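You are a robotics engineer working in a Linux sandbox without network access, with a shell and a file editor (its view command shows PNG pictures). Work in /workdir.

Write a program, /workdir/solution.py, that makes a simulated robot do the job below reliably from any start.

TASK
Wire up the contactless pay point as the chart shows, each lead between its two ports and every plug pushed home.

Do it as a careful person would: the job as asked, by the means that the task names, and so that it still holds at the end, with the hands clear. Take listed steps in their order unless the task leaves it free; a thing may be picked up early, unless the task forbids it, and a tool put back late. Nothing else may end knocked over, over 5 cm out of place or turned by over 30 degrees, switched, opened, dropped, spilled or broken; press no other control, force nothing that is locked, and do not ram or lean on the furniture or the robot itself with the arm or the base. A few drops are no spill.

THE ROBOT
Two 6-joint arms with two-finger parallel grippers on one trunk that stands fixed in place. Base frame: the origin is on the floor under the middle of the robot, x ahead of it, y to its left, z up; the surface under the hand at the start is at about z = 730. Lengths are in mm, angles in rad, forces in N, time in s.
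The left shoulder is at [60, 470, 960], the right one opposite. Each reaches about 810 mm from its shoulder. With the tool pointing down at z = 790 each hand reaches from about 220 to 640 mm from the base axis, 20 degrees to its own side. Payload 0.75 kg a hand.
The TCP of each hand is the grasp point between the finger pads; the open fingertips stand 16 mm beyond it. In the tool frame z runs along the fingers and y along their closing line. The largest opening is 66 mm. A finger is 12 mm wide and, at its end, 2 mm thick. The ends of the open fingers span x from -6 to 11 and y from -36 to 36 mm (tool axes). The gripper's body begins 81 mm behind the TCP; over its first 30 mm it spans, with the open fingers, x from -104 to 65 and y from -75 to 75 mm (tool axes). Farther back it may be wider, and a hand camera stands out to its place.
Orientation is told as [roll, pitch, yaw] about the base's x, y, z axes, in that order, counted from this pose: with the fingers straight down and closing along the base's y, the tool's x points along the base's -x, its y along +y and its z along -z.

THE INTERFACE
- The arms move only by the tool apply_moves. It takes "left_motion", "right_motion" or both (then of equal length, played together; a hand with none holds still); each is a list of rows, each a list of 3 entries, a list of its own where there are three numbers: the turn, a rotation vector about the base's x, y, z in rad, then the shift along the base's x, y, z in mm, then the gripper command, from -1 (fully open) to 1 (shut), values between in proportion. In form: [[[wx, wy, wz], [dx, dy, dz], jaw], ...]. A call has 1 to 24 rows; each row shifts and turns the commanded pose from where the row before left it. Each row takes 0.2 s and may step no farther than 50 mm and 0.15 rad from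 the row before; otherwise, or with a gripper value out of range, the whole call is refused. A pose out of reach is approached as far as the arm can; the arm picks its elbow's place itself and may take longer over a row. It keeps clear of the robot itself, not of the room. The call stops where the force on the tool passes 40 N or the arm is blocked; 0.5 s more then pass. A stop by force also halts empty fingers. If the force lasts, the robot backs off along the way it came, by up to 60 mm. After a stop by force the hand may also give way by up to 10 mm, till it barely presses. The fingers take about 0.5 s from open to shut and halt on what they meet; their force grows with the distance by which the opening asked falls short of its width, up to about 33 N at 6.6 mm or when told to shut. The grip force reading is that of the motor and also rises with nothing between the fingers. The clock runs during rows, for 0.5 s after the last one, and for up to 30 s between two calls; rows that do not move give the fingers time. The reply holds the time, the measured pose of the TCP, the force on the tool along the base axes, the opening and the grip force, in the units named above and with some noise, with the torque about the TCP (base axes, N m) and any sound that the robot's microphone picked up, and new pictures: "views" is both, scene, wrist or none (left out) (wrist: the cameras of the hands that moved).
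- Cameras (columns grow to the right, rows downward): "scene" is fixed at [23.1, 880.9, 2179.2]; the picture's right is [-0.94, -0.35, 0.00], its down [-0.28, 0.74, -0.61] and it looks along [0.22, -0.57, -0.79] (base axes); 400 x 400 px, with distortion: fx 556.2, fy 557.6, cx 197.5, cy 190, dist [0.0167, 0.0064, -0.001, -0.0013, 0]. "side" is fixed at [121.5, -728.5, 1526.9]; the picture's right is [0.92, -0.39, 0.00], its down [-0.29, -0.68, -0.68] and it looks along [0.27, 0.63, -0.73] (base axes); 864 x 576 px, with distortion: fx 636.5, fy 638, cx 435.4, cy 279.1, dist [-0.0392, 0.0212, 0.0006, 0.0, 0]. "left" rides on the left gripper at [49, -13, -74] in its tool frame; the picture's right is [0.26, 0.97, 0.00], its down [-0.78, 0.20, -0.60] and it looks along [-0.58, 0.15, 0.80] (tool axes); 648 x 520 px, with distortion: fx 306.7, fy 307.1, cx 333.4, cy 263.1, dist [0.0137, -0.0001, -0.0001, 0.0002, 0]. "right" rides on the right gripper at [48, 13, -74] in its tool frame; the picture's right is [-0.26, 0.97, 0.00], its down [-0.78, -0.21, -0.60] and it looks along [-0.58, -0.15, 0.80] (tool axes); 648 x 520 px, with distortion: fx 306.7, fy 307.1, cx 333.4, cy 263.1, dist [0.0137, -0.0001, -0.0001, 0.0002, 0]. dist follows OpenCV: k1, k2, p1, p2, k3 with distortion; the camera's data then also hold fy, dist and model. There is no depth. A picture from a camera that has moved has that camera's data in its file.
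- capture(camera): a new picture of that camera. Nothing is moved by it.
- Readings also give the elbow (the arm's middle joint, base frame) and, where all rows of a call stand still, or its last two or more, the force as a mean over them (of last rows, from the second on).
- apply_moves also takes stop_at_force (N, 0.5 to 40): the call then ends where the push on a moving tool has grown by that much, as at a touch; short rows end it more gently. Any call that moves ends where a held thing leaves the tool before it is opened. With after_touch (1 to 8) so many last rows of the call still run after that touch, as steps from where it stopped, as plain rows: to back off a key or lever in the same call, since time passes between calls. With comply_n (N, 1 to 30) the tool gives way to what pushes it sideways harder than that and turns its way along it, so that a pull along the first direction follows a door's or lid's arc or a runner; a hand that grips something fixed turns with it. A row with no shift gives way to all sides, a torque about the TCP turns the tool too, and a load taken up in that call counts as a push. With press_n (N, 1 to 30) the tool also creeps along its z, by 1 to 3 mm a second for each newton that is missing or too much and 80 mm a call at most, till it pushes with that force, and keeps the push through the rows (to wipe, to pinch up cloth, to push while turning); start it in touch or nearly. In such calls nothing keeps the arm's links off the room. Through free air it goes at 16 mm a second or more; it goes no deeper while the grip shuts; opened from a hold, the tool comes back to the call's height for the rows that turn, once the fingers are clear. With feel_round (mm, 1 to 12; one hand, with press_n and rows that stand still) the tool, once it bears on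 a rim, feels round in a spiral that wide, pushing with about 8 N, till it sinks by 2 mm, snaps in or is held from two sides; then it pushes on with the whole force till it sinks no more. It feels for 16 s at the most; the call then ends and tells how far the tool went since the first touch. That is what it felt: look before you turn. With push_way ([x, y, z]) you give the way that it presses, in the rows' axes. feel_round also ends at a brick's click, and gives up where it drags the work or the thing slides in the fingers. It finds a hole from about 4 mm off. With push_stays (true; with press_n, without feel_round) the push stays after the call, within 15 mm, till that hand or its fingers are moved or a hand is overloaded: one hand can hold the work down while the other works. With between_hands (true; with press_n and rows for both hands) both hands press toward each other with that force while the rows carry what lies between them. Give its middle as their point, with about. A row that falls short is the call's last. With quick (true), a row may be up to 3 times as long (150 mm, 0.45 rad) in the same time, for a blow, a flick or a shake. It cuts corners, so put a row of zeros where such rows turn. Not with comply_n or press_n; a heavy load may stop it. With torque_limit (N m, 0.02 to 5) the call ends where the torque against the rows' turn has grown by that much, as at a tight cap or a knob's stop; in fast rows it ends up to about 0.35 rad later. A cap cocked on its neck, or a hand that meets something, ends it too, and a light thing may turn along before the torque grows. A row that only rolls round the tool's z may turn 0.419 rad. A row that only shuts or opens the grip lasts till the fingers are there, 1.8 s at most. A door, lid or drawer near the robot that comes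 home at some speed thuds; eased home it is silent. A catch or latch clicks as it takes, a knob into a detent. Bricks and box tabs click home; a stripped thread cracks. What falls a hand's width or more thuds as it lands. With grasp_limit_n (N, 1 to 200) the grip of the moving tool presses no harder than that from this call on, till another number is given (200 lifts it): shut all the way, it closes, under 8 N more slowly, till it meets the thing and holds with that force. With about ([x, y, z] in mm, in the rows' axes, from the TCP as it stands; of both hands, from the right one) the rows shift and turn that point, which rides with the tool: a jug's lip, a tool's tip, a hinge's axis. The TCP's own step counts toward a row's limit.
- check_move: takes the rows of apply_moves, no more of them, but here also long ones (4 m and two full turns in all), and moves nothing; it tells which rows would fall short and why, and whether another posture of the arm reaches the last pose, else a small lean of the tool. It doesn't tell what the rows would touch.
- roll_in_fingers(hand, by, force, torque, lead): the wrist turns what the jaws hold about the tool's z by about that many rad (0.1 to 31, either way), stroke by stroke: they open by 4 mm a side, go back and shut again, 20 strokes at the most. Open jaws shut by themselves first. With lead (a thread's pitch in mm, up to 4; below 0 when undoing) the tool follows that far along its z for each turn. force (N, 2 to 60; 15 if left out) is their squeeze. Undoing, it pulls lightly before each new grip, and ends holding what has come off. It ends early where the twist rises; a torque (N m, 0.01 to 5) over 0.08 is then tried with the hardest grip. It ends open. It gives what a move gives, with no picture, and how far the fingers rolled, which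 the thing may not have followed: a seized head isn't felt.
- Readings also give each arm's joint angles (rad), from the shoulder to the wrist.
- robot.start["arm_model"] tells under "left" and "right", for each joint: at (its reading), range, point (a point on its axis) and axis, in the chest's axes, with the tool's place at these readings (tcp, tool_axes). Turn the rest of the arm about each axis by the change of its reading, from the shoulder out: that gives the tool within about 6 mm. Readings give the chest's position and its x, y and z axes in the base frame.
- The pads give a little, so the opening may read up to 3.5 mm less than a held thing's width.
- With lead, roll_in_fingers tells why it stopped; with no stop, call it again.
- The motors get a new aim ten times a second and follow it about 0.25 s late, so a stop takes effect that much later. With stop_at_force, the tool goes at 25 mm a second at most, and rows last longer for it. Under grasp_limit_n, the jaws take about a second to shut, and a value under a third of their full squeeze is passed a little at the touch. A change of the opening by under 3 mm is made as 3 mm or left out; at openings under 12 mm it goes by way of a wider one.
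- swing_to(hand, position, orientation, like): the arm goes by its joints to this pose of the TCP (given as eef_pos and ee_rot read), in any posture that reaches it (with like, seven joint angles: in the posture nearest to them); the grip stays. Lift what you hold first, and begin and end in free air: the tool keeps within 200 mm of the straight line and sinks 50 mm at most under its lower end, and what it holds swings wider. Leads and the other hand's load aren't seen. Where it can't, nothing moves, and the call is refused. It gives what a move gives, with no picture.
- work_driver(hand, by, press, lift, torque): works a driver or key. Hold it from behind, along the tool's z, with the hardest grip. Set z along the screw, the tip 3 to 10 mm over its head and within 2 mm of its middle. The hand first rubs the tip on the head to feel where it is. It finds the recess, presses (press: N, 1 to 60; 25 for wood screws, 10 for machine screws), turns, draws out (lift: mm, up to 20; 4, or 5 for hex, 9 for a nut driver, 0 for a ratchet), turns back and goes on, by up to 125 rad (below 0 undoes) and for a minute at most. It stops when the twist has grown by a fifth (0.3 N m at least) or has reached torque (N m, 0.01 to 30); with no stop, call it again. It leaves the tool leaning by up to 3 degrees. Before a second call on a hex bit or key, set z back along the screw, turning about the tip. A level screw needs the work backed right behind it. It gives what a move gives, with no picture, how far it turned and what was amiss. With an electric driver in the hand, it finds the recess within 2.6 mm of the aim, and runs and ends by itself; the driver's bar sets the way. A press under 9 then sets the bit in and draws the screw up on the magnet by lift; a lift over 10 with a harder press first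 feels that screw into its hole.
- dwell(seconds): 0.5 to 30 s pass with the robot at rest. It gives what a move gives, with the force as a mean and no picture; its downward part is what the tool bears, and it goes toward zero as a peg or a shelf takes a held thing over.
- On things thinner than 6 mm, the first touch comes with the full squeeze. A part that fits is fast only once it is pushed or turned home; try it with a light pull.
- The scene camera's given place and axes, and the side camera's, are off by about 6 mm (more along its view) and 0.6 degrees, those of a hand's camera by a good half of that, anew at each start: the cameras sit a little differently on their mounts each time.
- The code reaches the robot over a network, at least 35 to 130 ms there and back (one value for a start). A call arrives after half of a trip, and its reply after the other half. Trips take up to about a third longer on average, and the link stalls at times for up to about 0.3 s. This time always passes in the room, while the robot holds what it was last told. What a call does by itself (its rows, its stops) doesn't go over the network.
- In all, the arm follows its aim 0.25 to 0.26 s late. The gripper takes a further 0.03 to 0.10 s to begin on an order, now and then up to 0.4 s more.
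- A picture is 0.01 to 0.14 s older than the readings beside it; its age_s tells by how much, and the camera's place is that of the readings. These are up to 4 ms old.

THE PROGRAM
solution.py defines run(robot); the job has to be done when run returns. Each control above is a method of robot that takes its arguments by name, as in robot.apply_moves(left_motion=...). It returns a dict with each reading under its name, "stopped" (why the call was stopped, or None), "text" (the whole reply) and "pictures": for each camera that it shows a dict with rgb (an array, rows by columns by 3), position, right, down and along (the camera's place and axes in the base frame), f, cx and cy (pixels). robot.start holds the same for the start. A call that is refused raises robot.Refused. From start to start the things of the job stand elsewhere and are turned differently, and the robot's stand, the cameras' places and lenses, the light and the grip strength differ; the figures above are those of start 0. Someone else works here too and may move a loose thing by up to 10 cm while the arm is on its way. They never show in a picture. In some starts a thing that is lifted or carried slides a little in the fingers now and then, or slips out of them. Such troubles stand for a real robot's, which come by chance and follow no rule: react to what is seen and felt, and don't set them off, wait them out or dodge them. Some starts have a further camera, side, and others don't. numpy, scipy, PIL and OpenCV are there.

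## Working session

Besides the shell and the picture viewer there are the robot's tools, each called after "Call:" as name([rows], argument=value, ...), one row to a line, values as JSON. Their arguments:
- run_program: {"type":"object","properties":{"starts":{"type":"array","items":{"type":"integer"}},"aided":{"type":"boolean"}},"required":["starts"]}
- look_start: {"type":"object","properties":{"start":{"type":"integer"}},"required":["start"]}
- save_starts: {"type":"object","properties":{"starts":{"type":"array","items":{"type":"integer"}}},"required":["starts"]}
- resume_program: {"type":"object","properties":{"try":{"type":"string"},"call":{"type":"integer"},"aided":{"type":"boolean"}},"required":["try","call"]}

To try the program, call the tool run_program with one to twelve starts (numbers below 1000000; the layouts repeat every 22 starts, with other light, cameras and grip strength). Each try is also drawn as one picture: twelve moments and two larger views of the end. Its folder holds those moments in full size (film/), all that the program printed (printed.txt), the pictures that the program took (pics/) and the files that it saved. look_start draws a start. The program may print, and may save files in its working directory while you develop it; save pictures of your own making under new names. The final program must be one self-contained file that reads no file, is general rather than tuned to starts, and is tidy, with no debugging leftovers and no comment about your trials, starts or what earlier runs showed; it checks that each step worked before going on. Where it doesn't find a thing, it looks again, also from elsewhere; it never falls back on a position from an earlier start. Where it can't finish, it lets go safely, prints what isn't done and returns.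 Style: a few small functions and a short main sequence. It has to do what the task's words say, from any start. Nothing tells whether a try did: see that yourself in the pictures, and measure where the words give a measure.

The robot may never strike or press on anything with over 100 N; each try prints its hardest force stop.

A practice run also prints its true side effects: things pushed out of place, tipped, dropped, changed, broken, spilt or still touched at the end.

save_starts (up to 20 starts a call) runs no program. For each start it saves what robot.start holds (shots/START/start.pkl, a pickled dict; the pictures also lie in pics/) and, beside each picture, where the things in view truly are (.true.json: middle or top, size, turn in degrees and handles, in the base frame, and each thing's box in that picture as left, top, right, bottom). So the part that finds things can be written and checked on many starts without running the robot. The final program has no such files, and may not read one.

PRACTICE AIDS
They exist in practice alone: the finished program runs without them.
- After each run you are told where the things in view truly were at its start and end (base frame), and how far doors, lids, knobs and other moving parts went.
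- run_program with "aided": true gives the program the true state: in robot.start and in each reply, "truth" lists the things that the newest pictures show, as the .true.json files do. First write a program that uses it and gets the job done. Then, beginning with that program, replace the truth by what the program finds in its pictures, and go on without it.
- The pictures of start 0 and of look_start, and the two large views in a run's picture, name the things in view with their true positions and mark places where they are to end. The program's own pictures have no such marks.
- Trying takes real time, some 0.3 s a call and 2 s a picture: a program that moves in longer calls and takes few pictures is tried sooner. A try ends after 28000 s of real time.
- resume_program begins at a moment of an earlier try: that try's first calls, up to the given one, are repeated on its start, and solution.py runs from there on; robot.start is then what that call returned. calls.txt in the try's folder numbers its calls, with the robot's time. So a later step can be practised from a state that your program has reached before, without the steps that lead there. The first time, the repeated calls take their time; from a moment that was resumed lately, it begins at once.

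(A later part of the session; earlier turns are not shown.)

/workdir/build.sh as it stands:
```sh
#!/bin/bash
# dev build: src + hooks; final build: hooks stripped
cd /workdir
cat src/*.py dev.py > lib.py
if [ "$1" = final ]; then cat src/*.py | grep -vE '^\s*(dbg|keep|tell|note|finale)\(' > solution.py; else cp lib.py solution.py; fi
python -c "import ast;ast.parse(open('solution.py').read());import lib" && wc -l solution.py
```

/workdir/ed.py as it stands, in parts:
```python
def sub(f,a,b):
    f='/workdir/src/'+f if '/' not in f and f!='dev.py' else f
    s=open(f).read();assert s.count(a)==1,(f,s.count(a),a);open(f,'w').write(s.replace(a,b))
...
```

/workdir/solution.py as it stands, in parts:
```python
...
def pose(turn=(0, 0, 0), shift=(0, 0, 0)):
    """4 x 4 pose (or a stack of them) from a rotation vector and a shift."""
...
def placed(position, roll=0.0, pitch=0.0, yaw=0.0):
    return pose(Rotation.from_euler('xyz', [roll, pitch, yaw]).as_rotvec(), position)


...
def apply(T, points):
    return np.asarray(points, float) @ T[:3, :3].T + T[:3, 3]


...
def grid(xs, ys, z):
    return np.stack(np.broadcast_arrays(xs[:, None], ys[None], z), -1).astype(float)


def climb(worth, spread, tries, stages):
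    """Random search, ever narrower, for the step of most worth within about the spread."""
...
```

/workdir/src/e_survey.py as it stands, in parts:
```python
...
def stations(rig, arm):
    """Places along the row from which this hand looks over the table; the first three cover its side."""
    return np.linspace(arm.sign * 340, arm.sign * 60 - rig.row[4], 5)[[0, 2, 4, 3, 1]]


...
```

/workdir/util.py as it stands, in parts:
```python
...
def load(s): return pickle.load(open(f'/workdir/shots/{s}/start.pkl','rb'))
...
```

```bash
cd /workdir; sed -n 420,820p solution.py
```

```text
        row = self.row if row is None else row
        return inv(pose(row[:3], row[3:]))

    def where(self, arm):
        return self.to_row() @ arm.hand(arm.q)[0]

    def joints(self, arm, goal, q=None):
        return arm.solve(arm.hand, inv(self.to_row()) @ goal, arm.q if q is None else q)

    def command(self, arm, aim, speed=35, rest=2):
        """Lead the arm's command straight to these joint angles. False if the robot stopped on the way."""
        step = between(arm.chain(arm.aim)[0], arm.chain(aim)[0])
        n = int(np.ceil(max(norm(step[:3]) / 0.11, norm(step[3:]) / speed, 1)))
        rows = [[list(step[:3] / n), list(step[3:] / n), arm.jaw]] * n + [[[0, 0, 0], [0, 0, 0], arm.jaw]] * rest
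        for i in range(0, len(rows), 24):
            self.reply = self.robot.apply_moves(**{arm.side + '_motion': rows[i:i + 24]})
            self.snaps += any(line.startswith('heard') and 'snap' in line for line in self.reply['text'].splitlines())
            for each in self.arms:
                each.update(self.reply)
            if self.reply['stopped']:
                arm.aim, arm.slack = arm.q, np.zeros(6)
                return False
        arm.aim = aim
        return True

    def move(self, arm, goal, speed=35):
        """One straight move of the hand, with the aim set ahead by the joints' friction."""
        before, arm.aim = arm.q, arm.q + arm.slack
        turn = self.joints(arm, goal)[0] - before
        ahead = np.where(abs(turn) > 0.0012, np.sign(turn) * arm.play, arm.slack)
        turned_back = ahead * arm.slack < 0
        step = turn + ahead - arm.slack
        if not self.command(arm, arm.aim + step, speed):
            return False
        if abs(turn).max() < 0.06:
            short = (before + turn - arm.q) * np.sign(turn)
            arm.play = np.clip(arm.play + 0.2 * turned_back * short, 0.3 * PLAY, 2 * PLAY)
        arm.slack = np.clip(arm.slack + step - (arm.q - before), -arm.play, arm.play)
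        return True

    def swing(self, arm, goal):
        """Swing the empty hand to a pose by its joints, into a posture like the one it began with."""
        q = self.joints(arm, goal, arm.at)[0]
        tool = arm.chain(q)[0] @ DOWN
        with suppress(self.robot.Refused):
            self.reply = self.robot.swing_to(hand=arm.side, position=list(tool[:3, 3]), like=list(np.insert(q, 2, 0)),
                                             orientation=list(Rotation.from_matrix(tool[:3, :3]).as_euler('xyz')))
        arm.update(self.reply)
        arm.aim, arm.slack = arm.q, np.zeros(6)

    def nudge(self, arm, shift):
        """A small step on along the way that the hand has been going, its friction already taken up."""
        return self.command(arm, arm.aim + self.joints(arm, shifted(self.where(arm), shift))[0] - arm.q)

    def settle(self, arm, goal, within):
        """Move until the hand is within so many mm of its place, or rests on something."""
        for _ in range(7):
            if apart(self.where(arm), goal) < within or not self.move(arm, goal) or arm.force[2] > 8:
                break

    def press(self, arm, lag, goal, point, force):
        """Push toward the devices at this point of the hand: each joint's aim leads by its lag and its give.

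        What the soft first joint cannot bear is pushed along the arm instead; the port takes the sideways part.
        """
        q = self.joints(arm, goal)[0]
        T, axes, points = arm.hand(q)
        ahead, aside = self.to_row()[:2, :3] @ np.cross(axes, apply(T, point) - points).T
        surplus = force * ahead[0] - np.clip(force * ahead[0], -MOST_TORQUE, MOST_TORQUE)
        return self.command(arm, q + lag + (force * ahead - surplus / aside[0] * aside) / STIFFNESS)

    def set_jaws(self, arm, opening):
        arm.jaw = float(1 - opening / 33)
        self.command(arm, arm.aim)

    def picture(self, arm):
        self.reply = self.robot.capture(camera=arm.side)
        if arm.side + '_eef_pos' in self.reply:
            arm.update(self.reply)
        view = View(self.reply['pictures'][arm.side])
        view.joints, view.to_hand = arm.chain(arm.q)[1:], arm.to_hand
        view.pose = self.to_row() @ arm.true_camera(arm.error, view.read, *view.joints)
        return view

    def look(self, arm, spread=None):
        """A picture whose pose is fitted to the marks in it; the arm's errors are learnt anew."""
        view = self.picture(arm)
        prior = view.pose
        if spread is not None:
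            search_pose(view, spread)
        fit_pose(view, prior, np.repeat([0.01, 2], 3) if spread is None else spread)
        arm.views = arm.views[:8] + arm.views[8:][-24:] + [view]
        self.calibrate()
        return view

    def overview(self, arm, spread=None):
        """A look at the table, which is kept to tell later where the leads lie."""
        self.overviews = self.overviews[-11:] + [self.look(arm, spread)]
        return self.overviews[-1]

    def calibrate(self):
        """Fit the row's place and both arms' errors to the marks in their first and latest pictures."""
        data = []
        for arm in self.arms:
            views = [v for v in arm.views if len(v.points) > 1]
            data.append(views and (
                views[0], np.repeat(range(len(views)), [len(v.points) for v in views]),
                np.concatenate([v.points for v in views]), np.concatenate([v.spots for v in views]),
                np.array([v.read for v in views]), *np.array([v.joints for v in views]).swapaxes(0, 1)))

        def misfit(x):
            out = [(x[:6] - [0, 0, 0, 520, 0, 730]) / ROW_SPREAD]
            for arm, error, seen in zip(self.arms, x[6:].reshape(2, -1), data):
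                out.append(error / ERROR_SPREAD)
                if arm.mount_shift is not None:
                    out.append((error[3:6] - arm.mount_shift) / 1.0)
                if seen:
                    lens, which, points, spots, *posture = seen
                    T = (self.to_row(x[:6]) @ arm.true_camera(error, *posture))[which]
                    local = ((points - T[:, :3, 3])[:, None] @ T[:, :3, :3])[:, 0]
                    out.append((lens.pixels(local) - spots).ravel() / 0.4)
            return np.concatenate(out)

        x = least_squares(misfit, np.r_[self.row, self.arms[0].error, self.arms[1].error], loss='soft_l1',
                          x_scale=np.r_[ROW_SPREAD, ERROR_SPREAD, ERROR_SPREAD], max_nfev=15, ftol=1e-4).x
        self.row, self.arms[0].error, self.arms[1].error = x[:6], x[6:24], x[24:]
        for arm in self.arms:
            for view in arm.views:
                view.pose = self.to_row() @ arm.true_camera(arm.error, view.read, *view.joints)


def hand_pose(position, pitch, yaw=0.0):
    """The hand with its fingers' ends at a place, leaning forward by the pitch."""
    return placed(position, 0, -pitch, yaw) @ DOWN


# ---------------------------------------------------------------- finding the row and calibrating

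def find_row(rig, arm):
    """Try places of the row in a picture from this arm, and take the one at which most marks fit."""
    view, spread = rig.picture(arm), np.array([0.04, 0.04, 0.04, 25, 35, 10])
    guess, best = view.pose, (0, None)
    for shift in [(x, y, 0) for x in (-35, 35) for y in (-150, -50, 50, 150)]:
        view.pose = shifted(guess, shift)
        vote = search_pose(view, spread)
        best = max(best, (vote, view.pose), key=lambda b: b[0])
    if best[0] < 3:
        return False
    view.pose = best[1]
    fit_pose(view, best[1], spread)
    if len(view.points) < 8:
        return False
    rig.row[3:5] -= (view.pose - guess)[:2, 3]
    arm.views.append(view)
    rig.calibrate()
    return True


def rest(rig, arm):
    place = rig.to_row() @ hand_pose([340, arm.sign * 330, 960], 0.15)
    if arm.flipped():
        rig.move(arm, shifted(rig.where(arm), [0, 0, max(200 - rig.where(arm)[2, 3], 0)]))
        rig.swing(arm, place)
    rig.move(arm, place)


def stations(rig, arm):
    """Places along the row from which this hand looks over the table; the first three cover its side."""
    return np.linspace(arm.sign * 340, arm.sign * 60 - rig.row[4], 5)[[0, 2, 4, 3, 1]]


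def overlook(rig, arm, y, x=-185):
    rig.move(arm, hand_pose([x, y, 180], 0.2))
    return rig.overview(arm, np.repeat([0.013, 4], 3))


def survey(rig):
    """Find the row, then look at it from several sides with each hand to learn the arms' errors. False if unseen."""
    wide = np.repeat([0.04, 12], 3)
    for arm in rig.arms:
        rest(rig, arm)
    for arm in rig.arms[::-1]:
        s = arm.sign
        for x, y, z in ((380, 110, 920), (340, 170, 900), (410, 60, 930)):
            rig.move(arm, rig.to_row() @ hand_pose([x, s * y, z], 0.6))
            if len(rig.look(arm, wide).points) >= 6 if rig.arms[1].views else find_row(rig, arm):
                break
        else:
            return False
        middle = -rig.row[4]
        near, far = sorted((y for y, *_ in DEVICES.values() if y * s > 0), key=abs)
        for place, pitch, yaw in (([-150, middle + s * 70, 110], 0.6, 0), ([-100, s * 60 + middle / 2, 75], 0.4, -s * 0.35),
                                  ([-75, near, 60], 0.4, 0), ([-70, far, 55], 0.25, 0),
                                  ([-140, far, 120], 0.25, -s * 0.45)):
            rig.move(arm, hand_pose(place, pitch, yaw))
            rig.look(arm, wide)
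        for n, y in enumerate(stations(rig, arm)):
            overlook(rig, arm, y)
            if n >= 2 and arm.find_fingers():
                break
        rest(rig, arm)
    rig.calibrate()
    return True


# ---------------------------------------------------------------- seeing plugs

# A plug's frame: from the middle of its body, x toward its metal tip, z up.
PLUGS = {'usb-c': (14, 9, 6), 'usb-a': (17, 10, 9), 'rj45': (15, 13, 13), 'barrel': (11.8, 11.8, 10)}  # width, height, tip
BODY, BOOT, BEVEL = 29.8, 9, 1.4
KINDS = {'grey': ['usb-a'], 'yellow': ['rj45'], 'green': ['usb-a', 'usb-c'], 'red': ['barrel']}
HUES = {'grey': (-0.23, 0.32), 'yellow': (-0.04, -1.2), 'green': (-1.0, -0.29), 'red': (0.88, 0.16)}  # against the wood
DARKEST = {'grey': 0.65, 'yellow': 1.5, 'green': 1.8, 'red': 2.2}  # below the wood's brightness; both are logarithms
TABLE_X, TABLE_Y = np.arange(-290, -16, 2.0), np.arange(-480, 418, 2.0)


@lru_cache(maxsize=8)
def tint(view, colour):
    """How much each pixel has this lead's colour, from 0 to 1."""
    table = view.sample(view.rgb, grid(TABLE_X[::3], TABLE_Y[::3], 0)).reshape(-1, 3)
    wood = np.median(np.r_[table[table.sum(1) > 170], [[137, 104, 74]]], axis=0)
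    light = np.log((cv2.GaussianBlur(np.float32(view.rgb), (0, 0), 0.8) + 4) / np.float32(wood))
    x, y = np.float32(HUES[colour]) / norm(HUES[colour]) ** 2
    red, blue = light[..., 0] - light[..., 1], light[..., 2] - light[..., 1]
    along, across = red * x + blue * y, red * y - blue * x
    bright = np.clip(4 * (light.mean(2) + DARKEST[colour]), 0, 1)
    return np.float32(np.clip(1.7 * along - 0.45, 0, 1) * np.clip(2 - 4 * abs(across), 0, 1) * bright)


def before_port(port, gap):
    """A plug's pose in line with a port, with this gap between its body and the device."""
    return placed([-BODY / 2 - gap, port.y, PORT_Z])


def solids(kind):
    """Points on the hulls of a plug's body and of its boot."""
    width, height, _ = PLUGS[kind]
    ways = np.stack(np.meshgrid(*[[0, 0.5, 1]] * 3), -1).reshape(-1, 3)[1:]
    corner = np.array([BODY, width - 0.3, height - 0.2]) / 2 - BEVEL + BEVEL * ways / norm(ways, axis=1, keepdims=True)
    body = (np.stack(np.meshgrid(*[[-1, 1]] * 3), -1).reshape(-1, 1, 3) * corner).reshape(-1, 3)
    turn = np.linspace(0, 2 * np.pi, 16, endpoint=False)
    boot = [np.c_[0 * turn - BODY / 2 - back, radius * np.cos(turn), radius * np.sin(turn)]
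            for back, radius in ((0, 4.1), (2 * BOOT, 1.9))]
    return body, np.concatenate(boot)


def outline(view, place, kind):
    """Points on the plug's edges in the picture, the outward ways there, and which of them lie on its rim."""
    (body, boot), scale, edges = solids(kind), view.scale(place), []
    width, height, _ = PLUGS[kind]
    flat = [np.float32(view.project(apply(place, cloud))) for cloud in (body, boot)]
    hulls = [cv2.convexHull(f, returnPoints=False)[:, 0] for f in flat]
    lines = [(cloud[a], cloud[b], 1 - part) for part, cloud in enumerate((body, boot))
             for a, b in zip(hulls[part], np.roll(hulls[part], -1))]
    ridge = np.array([-BODY / 2 + 0.4, width / 2 - BEVEL, height / 2 - 0.5])
    for start, end, other in lines + [(ridge, ridge * [1, -1, 1], 1)]:
        a, b = view.project(apply(place, [start, end]))
        count = int(min(norm(b - a) / scale, norm(end - start)) * (1 if other else 0.7))
        for share in (np.arange(count) + 0.5) / max(count, 1):
            point = start + share * (end - start)
            free = cv2.pointPolygonTest(flat[other][hulls[other]], tuple(a + share * (b - a)), True) < -2
            if (free or not other) and point[0] > -BODY / 2 - BOOT:
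                edges.append([*point, *((b - a)[::-1] * [1, -1] / norm(b - a)), free and start is not ridge])
    edges = np.reshape(edges, (-1, 6))
    return edges[:, :3], edges[:, 3:5], edges[:, 5]


def contrast(a, b, level):
    """How clearly two colours differ, where colours are about this level; shade counts for little."""
    size = np.sqrt((level * level).sum(-1)) + 1e-3
    shade = ((a - b) * level).sum(-1) / size
    return np.sqrt(np.maximum(((a - b) ** 2).sum(-1) - 0.9 * shade ** 2, 0)) / (size + 30)


def edges_near(image, spots, normals, reach):
    """Where the colour changes most along each normal, within the reach, and how clear that is (0 to 1)."""
    offsets = np.arange(-reach - 1, reach + 1.1, 0.25)
    profile = values_at(image, spots[:, None] + offsets[:, None] * normals[:, None])
    change = contrast(profile[:, 8:], profile[:, :-8], profile.mean(1, keepdims=True))
    return spots + offsets[4:-4][change.argmax(1), None] * normals, np.clip(change.max(1) / 0.03 - 0.3, 0, 1)


def fit_plug(view, guess, colour, kind, spread):
    """The plug's pose within about the spread round the guess, and the share of its outline that shows there."""
    scale, image = view.scale(guess), cv2.GaussianBlur(np.float32(view.rgb), (0, 0), 0.7)
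    points, normals, rim = outline(view, guess, kind)

    def pixels(steps):
        T = guess @ pose(steps[..., :3], steps[..., 3:])
        return view.project(points @ T[..., :3, :3].swapaxes(-1, -2) + T[..., None, :3, 3])

    def worth(steps, slop):
        sides = pixels(steps) + np.multiply.outer([-1, 1], normals[None] * max(slop * scale, 1))
        inside, outside = (values_at(image, side) for side in sides)
        own, beyond = (values_at(tint(view, colour), side) for side in sides)
        edge = np.minimum(contrast(inside, outside, (inside + outside) / 2) / 0.06, 1)
        return ((0.4 + own) * (0.3 + edge - 0.5 * rim * beyond)).mean(1) - 0.003 * ((steps / spread) ** 2).sum(1)

    def misfit(s):
        miss = ((pixels(s) - edges) * normals).sum(1)
        return np.r_[(0.4 + 0.8 * rim) * clear * miss / np.sqrt(1 + (miss / 0.8) ** 2), s / spread]

    if len(points) < 30:
        return guess, 0
    step = climb(worth, spread, int(150 * np.clip(scale, 1, 3) ** 2), ((1.2, 1.3), (0.6, 1), (0.35, 0.8), (0.2, 0.6), (0.1, 0.5)))[0]
    for reach in (max(scale, 2), 2, 2):
        points, normals, rim = outline(view, guess @ pose(step[:3], step[3:]), kind)
        if len(points) < 30:
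            return guess, 0
        edges, clear = edges_near(image, pixels(step), normals, reach)
        step = least_squares(misfit, step, x_scale=spread, max_nfev=8).x
    near = abs(((pixels(step) - edges) * normals).sum(1)) < 1
    tinted = values_at(tint(view, colour), pixels(step) - np.multiply.outer([max(scale, 2), 5 * scale], normals)).min(0)
    return guess @ pose(step[:3], step[3:]), (clear * near * np.minimum(2.5 * tinted, 1))[rim > 0].mean()


def stencil(yaw):
    """Weights round a plug's middle, seen from above: for its colour on it, against it round about."""
    x, y, _ = abs(np.moveaxis(apply(placed([40, 0, 0]) @ placed([0, 0, 0], yaw=-yaw), grid(*[np.arange(-44, 45, 2.0)] * 2, 0)), -1, 0))
    x -= 40
    on = (abs(x) < 14) & (y < 6) | (abs(x + 22) < 16) & (y < 2.5)
    off = (abs(x) < 20) & (abs(y - 15) < 3) | (abs(x - 32) < 7) & (y < 8) | (abs(x + 28) < 7) & (abs(y - 10) < 3)
    return np.float32(on / on.sum() - off / off.sum())


YAWS = np.linspace(-np.pi, np.pi, 32, endpoint=False)
STENCILS = [stencil(yaw) for yaw in YAWS]
ON_TABLE = np.array([0.02, 0.02, 0.12, 3, 3, 0.7])
PROPPED = np.array([0.2, 0.2, 0.15, 4, 4, 1])


def tail(view, place, colour):
    """How clearly a lead leaves the back of the plug, from 0 to 1."""
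    across = view.sample(tint(view, colour), apply(place, grid(np.arange(-34, -21.0), np.arange(-12, 13.0), 0)), np.nan)
    return np.clip(np.nan_to_num(2 * np.mean(across[:, 9:16].max(1) - across[:, [0, 2, -3, -1]].mean(1)), nan=0.75), 0, 1)


def fit_lying(view, guess, colour, kind, spread):
    """Fit a loose plug. Its lead may have rolled it or may hold up its back: take that if it fits clearly better."""
    place, quality = fit_plug(view, guess, colour, kind, spread)
    for tilt in (0, 0.3):
        if quality < 0.75:
            tilted = guess @ hinge(np.array([0, 1, 0]), np.array([BODY, 0, -PLUGS[kind][1]]) / 2, tilt)
            other = fit_plug(view, tilted, colour, kind, PROPPED)
            if other[1] > max(quality + 0.2, 0.65) and abs(dip(other[0])) < 0.6:
                place, quality = other
    return place, quality


def plugs_in(view, colour):
    """The plugs of this colour that lie on the table in a picture: quality, kind and pose."""
    others = [view.pixels(apply(view.to_hand, FINGER * [1, side, 1])) for side in (1, -1)]
    others += [view.project(apply(before_port(p, 0), np.vstack(solids(p.kind)))) for p in PORTS if p.colour == colour]
    masks = [cv2.convexHull(np.int32(np.clip(spots, -9000, 9000))) for spots in others]
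    top = view.sample(cv2.fillPoly(tint(view, colour).copy(), masks, 0), grid(TABLE_X, TABLE_Y, 6))
    fits = np.array([cv2.filter2D(top, -1, s) + 0.1 * np.cos(yaw) for s, yaw in zip(STENCILS, YAWS)])
    found = []
    for _ in range(5):
        k, i, j = np.unravel_index(fits.argmax(), fits.shape)
        if fits[k, i, j] < 0.55:
            break
        fits[:, np.hypot(TABLE_X[:, None] - TABLE_X[i], TABLE_Y - TABLE_Y[j]) < 30] = 0
        readings = []
        for kind in KINDS[colour]:
            place = placed([TABLE_X[i], TABLE_Y[j], PLUGS[kind][1] / 2], yaw=YAWS[k])
            place, quality = fit_lying(view, place, colour, kind, ON_TABLE)
            readings.append((quality * tail(view, place, colour), kind, place))
        found.append(max(readings, key=lambda r: r[0]))
    return found


# ---------------------------------------------------------------- taking plugs and putting them down

PITCHES = [0.13, 0.2, 0.26, 0.33, 0.4, 0.47, 0.54, 0.6, 0.66, 0.73, 0.8]  # by which the hand leans forward on a plug
CARRY_Z, CARRY_X = 60, -85
LEAD_REACH = 315  # from a port to the lead's other plug, with some slack left
NEAR = np.array([0.1, 0.05, 0.05, 3, 3, 1.2])  # a plug's place when the fingers have come down to it
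STEADY = np.array([0.015, 0.02, 0.015, 0.8, 1.0, 0.6])  # a plug's place in the fingers just after the grip
SLID = np.array([0.015, 0.15, 0.02, 4, 0.7, 4])
STROKES = [[(-50, 0), (40, 0)], [(0, -25), (0, 35)], [(0, 25), (0, -35)]]  # over a plug: along it and across


class Plug:
    """The plug for a port, its pose, and how it is to be held."""

    def __init__(self, port, place):
        self.port, self.place = port, place
        self.width, self.height, self.tip = PLUGS[port.kind]
        self.arm = self.pitch = self.held = None  # held: its pose in the hand

    def fit(self, view, guess, spread):
        return fit_plug(view, guess, self.port.colour, self.port.kind, spread)

    def grip(self, pitch=None):
        """The hand's pose on the plug: its lower corners just above the table, and clear of the device's top edge."""
        pitch = pitch or self.pitch
        along = min(4, 6.5 - (0.35 - pitch) * (DEVICES[self.port.device][3] - PORT_Z))
        return hand_pose([along, 0, 0.8 + 6 * np.sin(pitch) - self.height / 2], pitch)

    def nose(self):
        return apply(self.held, [BODY / 2 + self.tip, 0, 0])
```

```bash
cd /workdir; sed -n 820,1202p solution.py
```

```text
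        return apply(self.held, [BODY / 2 + self.tip, 0, 0])

    def askew(self):
        """Whether it has turned in the fingers by more than the hand can make up for, or hangs by its very top."""
        gap = self.grip() @ self.held
        return norm(between(np.eye(4), gap)[:3]) > 0.14 or gap[2, 3] < 1 - self.height / 2

    def in_fingers(self):
        return -2.6 < self.arm.opening - self.width < 0.4


def upright(place):
    """The pose without its roll, and level unless it clearly dips."""
    return placed(place[:3, 3], 0, dip(place) * (abs(dip(place)) > 0.12), heading(place))


def aloft(place):
    return placed([min(place[0, 3], CARRY_X), place[1, 3], CARRY_Z], yaw=heading(place))


def strain(rig, arm, plug, pitch, places):
    """How awkward it is to hold the plug at and above these places: a stretched elbow and a straight wrist count most."""
    worst = 0
    for place in [*map(upright, places), *map(aloft, places)]:
        if not 0.1 < pitch - dip(place) < (0.68 if place[2, 3] < 20 else 0.85):
            return np.inf
        q, short = rig.joints(arm, place @ plug.grip(pitch), arm.at)
        if short > 0.5 or min(*(q - arm.limits[0]), *(arm.limits[1] - q)) < 0.04:
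            return np.inf
        if q[2] < 0.7 or q[4] < 0.22 or abs(q[3]) > 2:  # the last: the wrist would pass through its straight posture
            return np.inf
        worst = max(worst, (1.3 - q[2]) / 0.15, (0.45 - q[4]) / 0.15)
    return worst ** 2 + ((pitch - 0.35) / 0.17) ** 2


def ways(rig, plug, places):
    """The arms and pitches with which the plug can be held at all these places, the easiest first."""
    strains = {(arm, pitch): strain(rig, arm, plug, pitch, places) for arm in rig.arms for pitch in PITCHES}
    return sorted((way for way in strains if strains[way] < np.inf), key=strains.get)


def sweep(rig, plug, stroke):
    """Brush over the plug with the shut fingers, to push off a lead that lies on it."""
    top = placed([*plug.place[:2, 3], 1.5 * plug.height + 1], yaw=heading(plug.place))
    start, end = (top @ pose(shift=[x, y, 0]) @ plug.grip(min(plug.pitch, 0.66)) for x, y in stroke)
    rig.set_jaws(plug.arm, 0)
    for hand, height in ((start, 45), (start, 0), (end, 0), (end, 45)):
        rig.move(plug.arm, shifted(hand, [min(-25 - hand[0, 3], 0), 0, height]), speed=12)
    rig.set_jaws(plug.arm, 66)


def grasp(rig, plug, higher=0):
    """Come down shut, so that other leads stay outside, open round the plug and close on it."""
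    arm, expected = plug.arm, plug.place
    over = shifted(upright(expected) @ plug.grip(), [0, 0, plug.height + 2 + 10 * abs(dip(expected))])
    rig.set_jaws(arm, 0)
    rig.move(arm, shifted(over, [0, 0, 5]), speed=15)
    rig.settle(arm, over, 2)
    rig.set_jaws(arm, plug.width + 14)
    view = rig.look(arm)
    plug.place, quality = fit_lying(view, expected, plug.port.colour, plug.port.kind, NEAR)
    if quality < 0.25 or abs((inv(expected) @ plug.place)[1, 3]) > 6:
        return False
    grip = shifted(upright(plug.place) @ plug.grip(), [0, 0, higher])
    rig.move(arm, shifted(grip, [0, 0, 6]), speed=10)
    rig.settle(arm, grip, 1.4)
    rig.set_jaws(arm, 0)
    if arm.opening > plug.width + 0.4:  # a lead that lies beside the plug is pinched too
        rig.set_jaws(arm, arm.opening + 5)
        rig.move(arm, shifted(grip, [0, 0, 3.5 - higher]), speed=10)
        rig.set_jaws(arm, 0)
    along, _, up = (plug.grip() @ inv(rig.where(arm)) @ plug.place)[:3, 3]
    plug.held = inv(plug.grip()) @ pose(shift=[along, 0, up])
    return plug.in_fingers()


def carry(rig, plug, place, speed=35):
    """Move the held plug to a pose. False if it has left the fingers or is held back."""
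    rig.move(plug.arm, place @ inv(plug.held), speed)
    return plug.in_fingers() and apart(rig.where(plug.arm) @ plug.held, place) < 22


def watch(rig, plug, renew):
    """Look at the held plug, and follow it if it has slid in the fingers. Gives the picture, or None if it isn't there."""
    view = rig.look(plug.arm)
    hand = view.pose @ plug.arm.to_hand
    (same, quality), slid = (plug.fit(view, hand @ plug.held, spread) for spread in (STEADY, SLID))
    if slid[1] > quality + 0.12 or apart(same, hand @ plug.held) > 3:
        plug.held, quality = inv(hand) @ slid[0], slid[1]
    elif renew:
        plug.held = inv(hand) @ same
    return view if quality > 0.12 else None


def covered(view, plug):
    """Whether another lead lies on the held plug."""
    top = grid(np.linspace(-27, 11, 39), np.linspace(-0.5, 0.5, 15) * (plug.width + 1), plug.height / 2)
    top[:12, :, 1:] *= 0.4  # the boot is thinner
    top = apply(view.pose @ plug.arm.to_hand @ plug.held, top)
    share = max((view.sample(tint(view, colour), top) > 0.5).mean() for colour in HUES if colour != plug.port.colour)
    return share > 0.06


def let_go(rig, plug):
    """Open the fingers a little and draw them up and back."""
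    rig.set_jaws(plug.arm, plug.width + 12)
    rig.move(plug.arm, shifted(rig.where(plug.arm), [-12, 0, 50]), speed=15)
    rig.set_jaws(plug.arm, 66)


def put_down(rig, plug, spot):
    """Lay the plug on the table, if it is still held, and let go."""
    for place in (rig.where(plug.arm) @ plug.held, spot):
        if plug.in_fingers():
            carry(rig, plug, aloft(place))
    if plug.in_fingers():
        plug.place, low = spot, upright(spot) @ plug.grip(min(plug.pitch, 0.68 + max(dip(spot), 0)))
        low[2, 3] = max(low[2, 3], (spot @ inv(plug.held))[2, 3])
        rig.move(plug.arm, shifted(low, [0, 0, 10]), speed=15)
        rig.settle(plug.arm, shifted(low, [0, 0, 1.5]), 2.5)
    let_go(rig, plug)


def clear_spots(rig, plug, x, y):
    """Places on the table for the plug, those first that are free of leads and near this one."""
    table, taken = grid(TABLE_X, TABLE_Y, 3), np.full((len(TABLE_X), len(TABLE_Y)), 0.3, np.float32)
    for view in rig.overviews:
        leads = np.max([tint(view, colour) * (0.3 if colour == plug.port.colour else 1) for colour in HUES], axis=0)
        taken = np.where(view.sample(view.gray, table) > 55, view.sample(leads, table), taken)
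    cost = cv2.GaussianBlur(cv2.blur(taken, (19, 27)), (0, 0), 3) + norm(table[..., :2] - [x, y], axis=2) / 2000
    cost[(TABLE_X > -75) | (TABLE_X < 320 - rig.row[3])] = np.inf
    cost[norm(table[..., :2] - [0, far_end(plug.port).y], axis=2) > LEAD_REACH] = np.inf
    for i, j in zip(*np.unravel_index(np.argsort(cost[::4, ::4], axis=None)[:250], cost[::4, ::4].shape)):
        yield placed([TABLE_X[4 * i], TABLE_Y[4 * j], plug.height / 2])


def resting_place(rig, plug):
    """A clear spot from which an arm can take the plug to its port, even if its lead swings it round."""
    onward = [way for way in ways(rig, plug, [before_port(plug.port, -5)]) if way[1] < 0.68]
    onward = [way for way in onward if way[0] is plug.arm] or onward
    other = onward[0][0]
    near = (-110, plug.place[1, 3]) if other is plug.arm else (370 - rig.row[3], other.sign * 35 - rig.row[4])
    for swing in (0.8, 0.5, 0):
        for spot in clear_spots(rig, plug, *near):
            swung = spot @ pose([0, 0, other.sign * swing])
            if (strain(rig, plug.arm, plug, min(plug.pitch, 0.66), [spot]) < 14
                    and any(strain(rig, arm, plug, pitch, [swung]) < 14 for arm, pitch in onward[:3])):
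                return spot
    return placed([min(plug.place[0, 3], CARRY_X), plug.place[1, 3], plug.height / 2])


# ---------------------------------------------------------------- plugging in

IN_PORT = np.array([0.02, 0.03, 0.06, 4, 1.2, 0.4])
HALF_OUT = np.array([0.03, 0.08, 0.15, 5, 3, 1.5])
OFFSETS = [(0, 0), (0, 0), (0, 1.6), (0, -1.6), (1.8, 0), (-1.8, 0), (0, 3.2), (0, -3.2)]  # sideways and up, in turn


def push_in(rig, plug, line):
    """Lead the tip in along this line and press ever harder while it goes on. Gives whether it snapped, and how deep."""
    def tip():
        return apply(rig.where(arm), plug.nose())

    def press(force):
        rig.press(arm, lag, shifted(hand, tip() - apply(hand, plug.nose())), plug.nose(), force)
        depths.append(tip()[0])

    arm, snaps, hand = plug.arm, rig.snaps, line @ inv(plug.held)
    for depth in (-16, -12, -9, -6, -3.5, -1.2, 2.2):
        lag = arm.aim - arm.q
        if tip()[0] < depth:
            rig.nudge(arm, ([depth, *line[1:3, 3]] - tip()) * [1, 0.5, 0.5])
    depths = [tip()[0]] * 2
    for force in range(4, 36, 4):
        stalled = force > 12 + 4 * max(depths[-1] - 1, 0) and depths[-1] - depths[-3] < 0.5
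        if rig.reply['stopped'] or stalled or depths[-1] > plug.tip + 4:
            break
        if rig.snaps > snaps:  # the snap comes a little before the end
            if norm(arm.force) < 29:
                press(force - 1)
            break
        press(force)
    if not rig.reply['stopped']:
        rig.press(arm, lag - arm.slack, rig.where(arm), plug.nose(), 0)
        arm.slack = np.zeros(6)
    return rig.snaps > snaps, depths[-1]


def back_out(rig, plug):
    """Draw the plug straight back from the port. False if it sticks there."""
    hand = rig.where(plug.arm)
    rig.move(plug.arm, shifted(hand, [-apply(hand, plug.nose())[0] - 32, 0, 0]), speed=8)
    return apply(rig.where(plug.arm), plug.nose())[0] < 0


def plug_in(rig, plug):
    """Carry the lifted plug to its port and push it in. False if it has to be taken anew."""
    arm, port, jams = plug.arm, plug.port, 0
    if not all(carry(rig, plug, place) for place in (aloft(before_port(port, 0)), before_port(port, plug.tip + 40))):
        return False
    watch(rig, plug, False)
    for n, offset in enumerate(OFFSETS):
        line = shifted(before_port(port, plug.tip + 20), [0, *offset])
        if jams == 3 or plug.askew() or not carry(rig, plug, line) or not watch(rig, plug, False) or plug.askew():
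            break
        home, depth = push_in(rig, plug, line)
        if home or not plug.in_fingers() or not back_out(rig, plug):
            return True
        jams += depth > 3
        if depth < 3 and n == 0:  # the touch tells how far the plug is from the camera
            ray = (rig.where(arm) @ inv(arm.to_hand) - rig.where(arm) @ plug.held)[:3, 3]
            plug.held = plug.held @ pose(shift=ray / ray[0] * np.clip(0.5 - depth, -2.5, 2.5) * 0.8)
    return False


def plug_at(rig, port):
    """The plug that shows in this port, straight or askew, or None."""
    plug = Plug(port, before_port(port, 1))
    arm, pitch = ways(rig, plug, [plug.place])[0]
    make_way(rig, arm)
    for x, aside, z in ((-65, 0, 75), (-55, 12, 90)):
        rig.move(arm, hand_pose([x, port.y + arm.sign * aside, z], pitch))
        view = rig.look(arm)
        straight, askew = (plug.fit(view, plug.place, spread) for spread in (IN_PORT, HALF_OUT))
        place, quality = askew if askew[1] > max(straight[1] + 0.2, 0.5) else straight
        if quality > 0.38:
            return Plug(port, place)
    return None


def is_home(plug, leeway):
    return plug is not None and plug.place[0, 3] > -BODY / 2 - leeway and abs(heading(plug.place)) < 0.1


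# ---------------------------------------------------------------- the job

def loose_plug(views, port, least=0.55):
    """The plug for this port that lies on the table in these pictures; of two, the one on the port's side."""
    found = sorted((f for view in views for f in plugs_in(view, port.colour) if f[0] > least), key=lambda f: -f[0])
    ends = []
    for quality, kind, place in found:
        if quality > found[0][0] - 0.35 and all(norm((place - other)[:2, 3]) > 25 for _, other in ends):
            ends.append((kind, place))
    side = port.y - far_end(port).y
    places = [place for kind, place in ends[:2] if kind == port.kind]
    return Plug(port, max(places, key=lambda place: side * place[1, 3])) if places else None


def search(rig, port, y, tries):
    """Look over the table for the port's plug, nearest to this y first; later tries look from elsewhere."""
    for arm, at in sorted(((arm, at) for arm in rig.arms for at in stations(rig, arm)[:3]), key=lambda s: abs(s[1] - y)):
        make_way(rig, arm)
        view = overlook(rig, arm, at, (-185, -230, -150)[tries % 3])
        if plug := loose_plug([view], port, 0.55 if tries < 2 else 0.4):
            return plug
    return None


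def seen_again(view, plug):
    """The plug where it was expected, even if it shows poorly, or else one that shows well."""
    for quality, kind, place in plugs_in(view, plug.port.colour):
        if quality > 0.35 and kind == plug.port.kind and norm((place - plug.place)[:2, 3]) < 25:
            return Plug(plug.port, place)
    return loose_plug([view], plug.port)


def make_way(rig, arm):
    """Get ready to work with this arm."""
    for other in rig.arms:
        if other.flipped() or other is not arm and rig.where(other)[2, 3] < 200:
            rest(rig, other)


def approach(rig, plug):
    """Choose a hand and bring it above and behind the plug, following it if it has moved. False if it doesn't show."""
    for _ in range(3):
        direct = ways(rig, plug, [before_port(plug.port, -5), plug.place])
        choice = direct or ways(rig, plug, [plug.place])
        if not choice:
            return False
        plug.arm, plug.pitch = choice[0]
        make_way(rig, plug.arm)
        if not direct:
            overlook(rig, plug.arm, stations(rig, plug.arm)[2])
        rig.move(plug.arm, shifted(upright(plug.place) @ pose(shift=[-35, 0, 0]) @ plug.grip(), [0, 0, 65]))
        seen = seen_again(rig.overview(plug.arm), plug)
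        if seen is None:
            return False
        expected, plug.place = plug.place, seen.place
        if apart(expected, plug.place) < 15:
            return True
    return False


def deliver(rig, plug, fussy):
    """Lift the gripped plug and plug it in, or else lay it where it can be taken anew. Tells which it was."""
    view = carry(rig, plug, aloft(plug.place)) and watch(rig, plug, True)
    if view and fussy and covered(view, plug):
        put_down(rig, plug, plug.place)
        return 'covered'
    reaches = strain(rig, plug.arm, plug, plug.pitch, [before_port(plug.port, -5)]) < np.inf
    if view and reaches and plug_in(rig, plug):
        let_go(rig, plug)
        return 'in'
    held = plug.in_fingers()
    put_down(rig, plug, resting_place(rig, plug) if held else plug.place)
    return 'laid' if held else 'lost'


def reseat(rig, plug):
    """Take a plug that sits only part way in its port and push it on; if it stays short, put it in anew."""
    plug.arm, plug.pitch = ways(rig, plug, [before_port(plug.port, 1)])[0]
    if grasp(rig, plug):
        home, depth = push_in(rig, plug, before_port(plug.port, 0))
        if not home and depth < plug.tip - 2.5 and back_out(rig, plug):
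            deliver(rig, plug, False)
            return
    let_go(rig, plug)


def connect(rig, port, plug=None):
    """Get this port's plug pushed home, with several tries."""
    y, misses, sweeps, blocked = port.y, 0, 0, False
    for tries in range(12):
        plug = plug or search(rig, port, y, tries)
        if plug is None or not approach(rig, plug):
            y, plug = plug.place[1, 3] if plug else y, None
        elif blocked:
            sweep(rig, plug, STROKES[sweeps % len(STROKES)])
            sweeps, blocked = sweeps + 1, False
        elif not grasp(rig, plug, 2 * (misses % 2)):
            let_go(rig, plug)
            misses += 1
            blocked = misses % 3 == 0
        else:
            outcome = deliver(rig, plug, sweeps < len(STROKES))
            blocked = outcome == 'covered'
            if outcome in ('in', 'lost'):
                y, plug = rig.where(plug.arm)[1, 3], None
                if plug_at(rig, port):
                    return


def work_order(rig):
    """The ports in turn, each with its plug as the survey shows it."""
    order = [(port, loose_plug(rig.overviews, port)) for port in PORTS]
    (reader, _), (_, grey) = order[3:5]
    if grey and grey.place[1, 3] > reader.y - 10:  # the green lead would close round that plug
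        order[3:5] = order[4], order[3]
    return order


def check_and_repair(rig):
    """Look at every port and mend what is not home, till all is well. Gives the ports that stay faulty."""
    leeway = dict.fromkeys(PORTS, 1.2)
    for rounds_left in (4, 3, 2, 1, 0):
        faults = []
        for port in PORTS:
            plug = plug_at(rig, port)
            if not is_home(plug, leeway[port]):
                faults.append(port)
                if rounds_left and plug:
                    reseat(rig, plug)
                    leeway[port] += 0.4  # the picture may mislead by a little
                elif rounds_left:
                    connect(rig, port)
        if not faults:
            break
    return faults


def run(robot):
    rig, faults = Rig(robot), PORTS
    if survey(rig):
        for port, plug in work_order(rig):
            connect(rig, port, plug)
        faults = check_and_repair(rig)
    else:
        print('the devices were not found')
    for arm in rig.arms:
        rest(rig, arm)
    for port in faults:
        print(f'not done: the {port.colour} lead is not home in {port.device} {port.label}')
```

```bash
cd /workdir; cat ed.py; grep -n '.\{121,\}' src/*.py
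```

```text
def sub(f,a,b):
    f='/workdir/src/'+f if '/' not in f and f!='dev.py' else f
    s=open(f).read();assert s.count(a)==1,(f,s.count(a),a);open(f,'w').write(s.replace(a,b))
def cut(f,a,b,new):
    f='/workdir/src/'+f
    s=open(f).read();i=s.index(a);j=s.index(b,i+1) if b else len(s);open(f,'w').write(s[:i]+new+s[j:])
src/d_arm.py:134:            dbg('!reach', self.reply['text'][self.reply['text'].find('out of reach'):][:160].replace('\n', ' ')) if 'out of reach' in self.reply['text'] else 0
src/e_survey.py:58:        for place, pitch, yaw in (([-150, middle + s * 70, 110], 0.6, 0), ([-100, s * 60 + middle / 2, 75], 0.4, -s * 0.35),
src/f_plugs.py:4:PLUGS = {'usb-c': (14, 9, 6), 'usb-a': (17, 10, 9), 'rj45': (15, 13, 13), 'barrel': (11.8, 11.8, 10)}  # width, height, tip
src/f_plugs.py:100:    step = climb(worth, spread, int(150 * np.clip(scale, 1, 3) ** 2), ((1.2, 1.3), (0.6, 1), (0.35, 0.8), (0.2, 0.6), (0.1, 0.5)))[0]
src/f_plugs.py:114:    x, y, _ = abs(np.moveaxis(apply(placed([40, 0, 0]) @ placed([0, 0, 0], yaw=-yaw), grid(*[np.arange(-44, 45, 2.0)] * 2, 0)), -1, 0))
src/f_plugs.py:130:    return np.clip(np.nan_to_num(2 * np.mean(across[:, 9:16].max(1) - across[:, [0, 2, -3, -1]].mean(1)), nan=0.75), 0, 1)
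src/g_handle.py:51:    """How awkward it is to hold the plug at and above these places: a stretched elbow and a straight wrist count most."""
src/g_handle.py:92:    dbg('!near', quality, between(expected, plug.place) * DEG) if quality < 0.5 or apart(expected, plug.place) > 8 else 0
src/g_handle.py:115:    dbg('!short', apart(rig.where(plug.arm) @ plug.held, place)) if apart(rig.where(plug.arm) @ plug.held, place) > 15 else 0
src/g_handle.py:120:    """Look at the held plug, and follow it if it has slid in the fingers. Gives the picture, or None if it isn't there."""
src/g_handle.py:124:    dbg('watch', quality, slid[1], between(hand @ plug.held, same) * DEG, between(hand @ plug.held, slid[0]) * DEG, len(view.points))
src/h_insert.py:9:    """Lead the tip in along this line and press ever harder while it goes on. Gives whether it snapped, and how deep."""
src/h_insert.py:81:        dbg('seated', port.colour, port.device, straight[1], askew[1], quality, between(before_port(port, 0), place) * DEG)
src/h_insert.py:107:    for arm, at in sorted(((arm, at) for arm in rig.arms for at in stations(rig, arm)[:3]), key=lambda s: abs(s[1] - y)):
src/h_insert.py:135:        dbg('=====', plug.port.colour, plug.port.device, brief(plug), choice and (choice[0][0].side, choice[0][1]), '' if direct else 'relay')
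```

```bash
cd /workdir; cat > tmp/edit1.py <<'EOF'
import sys; sys.path.insert(0,'/workdir')
from ed import sub
sub('e_survey.py', """        for place, pitch, yaw in (([-150, middle + s * 70, 110], 0.6, 0), ([-100, s * 60 + middle / 2, 75], 0.4, -s * 0.35),
                                  ([-75, near, 60], 0.4, 0), ([-70, far, 55], 0.25, 0),
""", """        for place, pitch, yaw in (([-150, middle + s * 70, 110], 0.6, 0),
                                  ([-100, s * 60 + middle / 2, 75], 0.4, -s * 0.35),
                                  ([-75, near, 60], 0.4, 0),
                                  ([-70, far, 55], 0.25, 0),
""")
sub('f_plugs.py', """x toward its metal tip, z up.
PLUGS = {'usb-c': (14, 9, 6), 'usb-a': (17, 10, 9), 'rj45': (15, 13, 13), 'barrel': (11.8, 11.8, 10)}  # width, height, tip
""", """x toward its metal tip, z up.
# kind: the body's width and height, the tip's length
PLUGS = {'usb-c': (14, 9, 6), 'usb-a': (17, 10, 9), 'rj45': (15, 13, 13), 'barrel': (11.8, 11.8, 10)}
""")
sub('f_plugs.py', """    step = climb(worth, spread, int(150 * np.clip(scale, 1, 3) ** 2), ((1.2, 1.3), (0.6, 1), (0.35, 0.8), (0.2, 0.6), (0.1, 0.5)))[0]
""", """    stages = (1.2, 1.3), (0.6, 1), (0.35, 0.8), (0.2, 0.6), (0.1, 0.5)
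    step = climb(worth, spread, int(150 * np.clip(scale, 1, 3) ** 2), stages)[0]
""")
sub('f_plugs.py', """    x, y, _ = abs(np.moveaxis(apply(placed([40, 0, 0]) @ placed([0, 0, 0], yaw=-yaw), grid(*[np.arange(-44, 45, 2.0)] * 2, 0)), -1, 0))
    x -= 40
""", """    span = np.arange(-44, 45, 2.0)
    points = apply(pose([0, 0, -yaw]), grid(span, span, 0))
    x, y = abs(points[..., 0] + 40) - 40, abs(points[..., 1])
""")
sub('f_plugs.py', """    return np.clip(np.nan_to_num(2 * np.mean(across[:, 9:16].max(1) - across[:, [0, 2, -3, -1]].mean(1)), nan=0.75), 0, 1)
""", """    standing_out = np.mean(across[:, 9:16].max(1) - across[:, [0, 2, -3, -1]].mean(1))
    return np.clip(np.nan_to_num(2 * standing_out, nan=0.75), 0, 1)
""")
sub('g_handle.py', '"""How awkward it is to hold the plug at and above these places: a stretched elbow and a straight wrist count most."""',
 '"""How awkward it is to hold the plug at and above these places, chiefly by a stretched elbow or straight wrist."""')
sub('g_handle.py', '"""Look at the held plug, and follow it if it has slid in the fingers. Gives the picture, or None if it isn\'t there."""',
 '"""Look at the held plug and follow it if it has slid in the fingers. Gives the picture, or None if it is gone."""')
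sub('h_insert.py', '"""Lead the tip in along this line and press ever harder while it goes on. Gives whether it snapped, and how deep."""',
 '"""Lead the tip in along this line and press ever harder while it goes on. Gives whether it snapped, how deep."""')
sub('h_insert.py', """    for arm, at in sorted(((arm, at) for arm in rig.arms for at in stations(rig, arm)[:3]), key=lambda s: abs(s[1] - y)):
""", """    lookouts = [(arm, at) for arm in rig.arms for at in stations(rig, arm)[:3]]
    for arm, at in sorted(lookouts, key=lambda lookout: abs(lookout[1] - y)):
""")
EOF
python - <<'EOF'
import pickle, lib, numpy as np
pickle.dump(np.array(lib.STENCILS), open('tmp/st.pkl','wb'))
EOF
python tmp/edit1.py && ./build.sh final && awk 'length>120{print FILENAME": "FNR": "length}' solution.py
python - <<'EOF'
import pickle, solution, numpy as np
a=pickle.load(open('tmp/st.pkl','rb')); b=np.array(solution.STENCILS)
print(abs(a-b).max(), (abs(a-b)>1e-4).sum(axis=(1,2)))
EOF
```

```text
1209 solution.py
0.0 [0 0 0 0 0 0 0 0 0 0 0 0 0 0 0 0 0 0 0 0 0 0 0 0 0 0 0 0 0 0 0 0]
```

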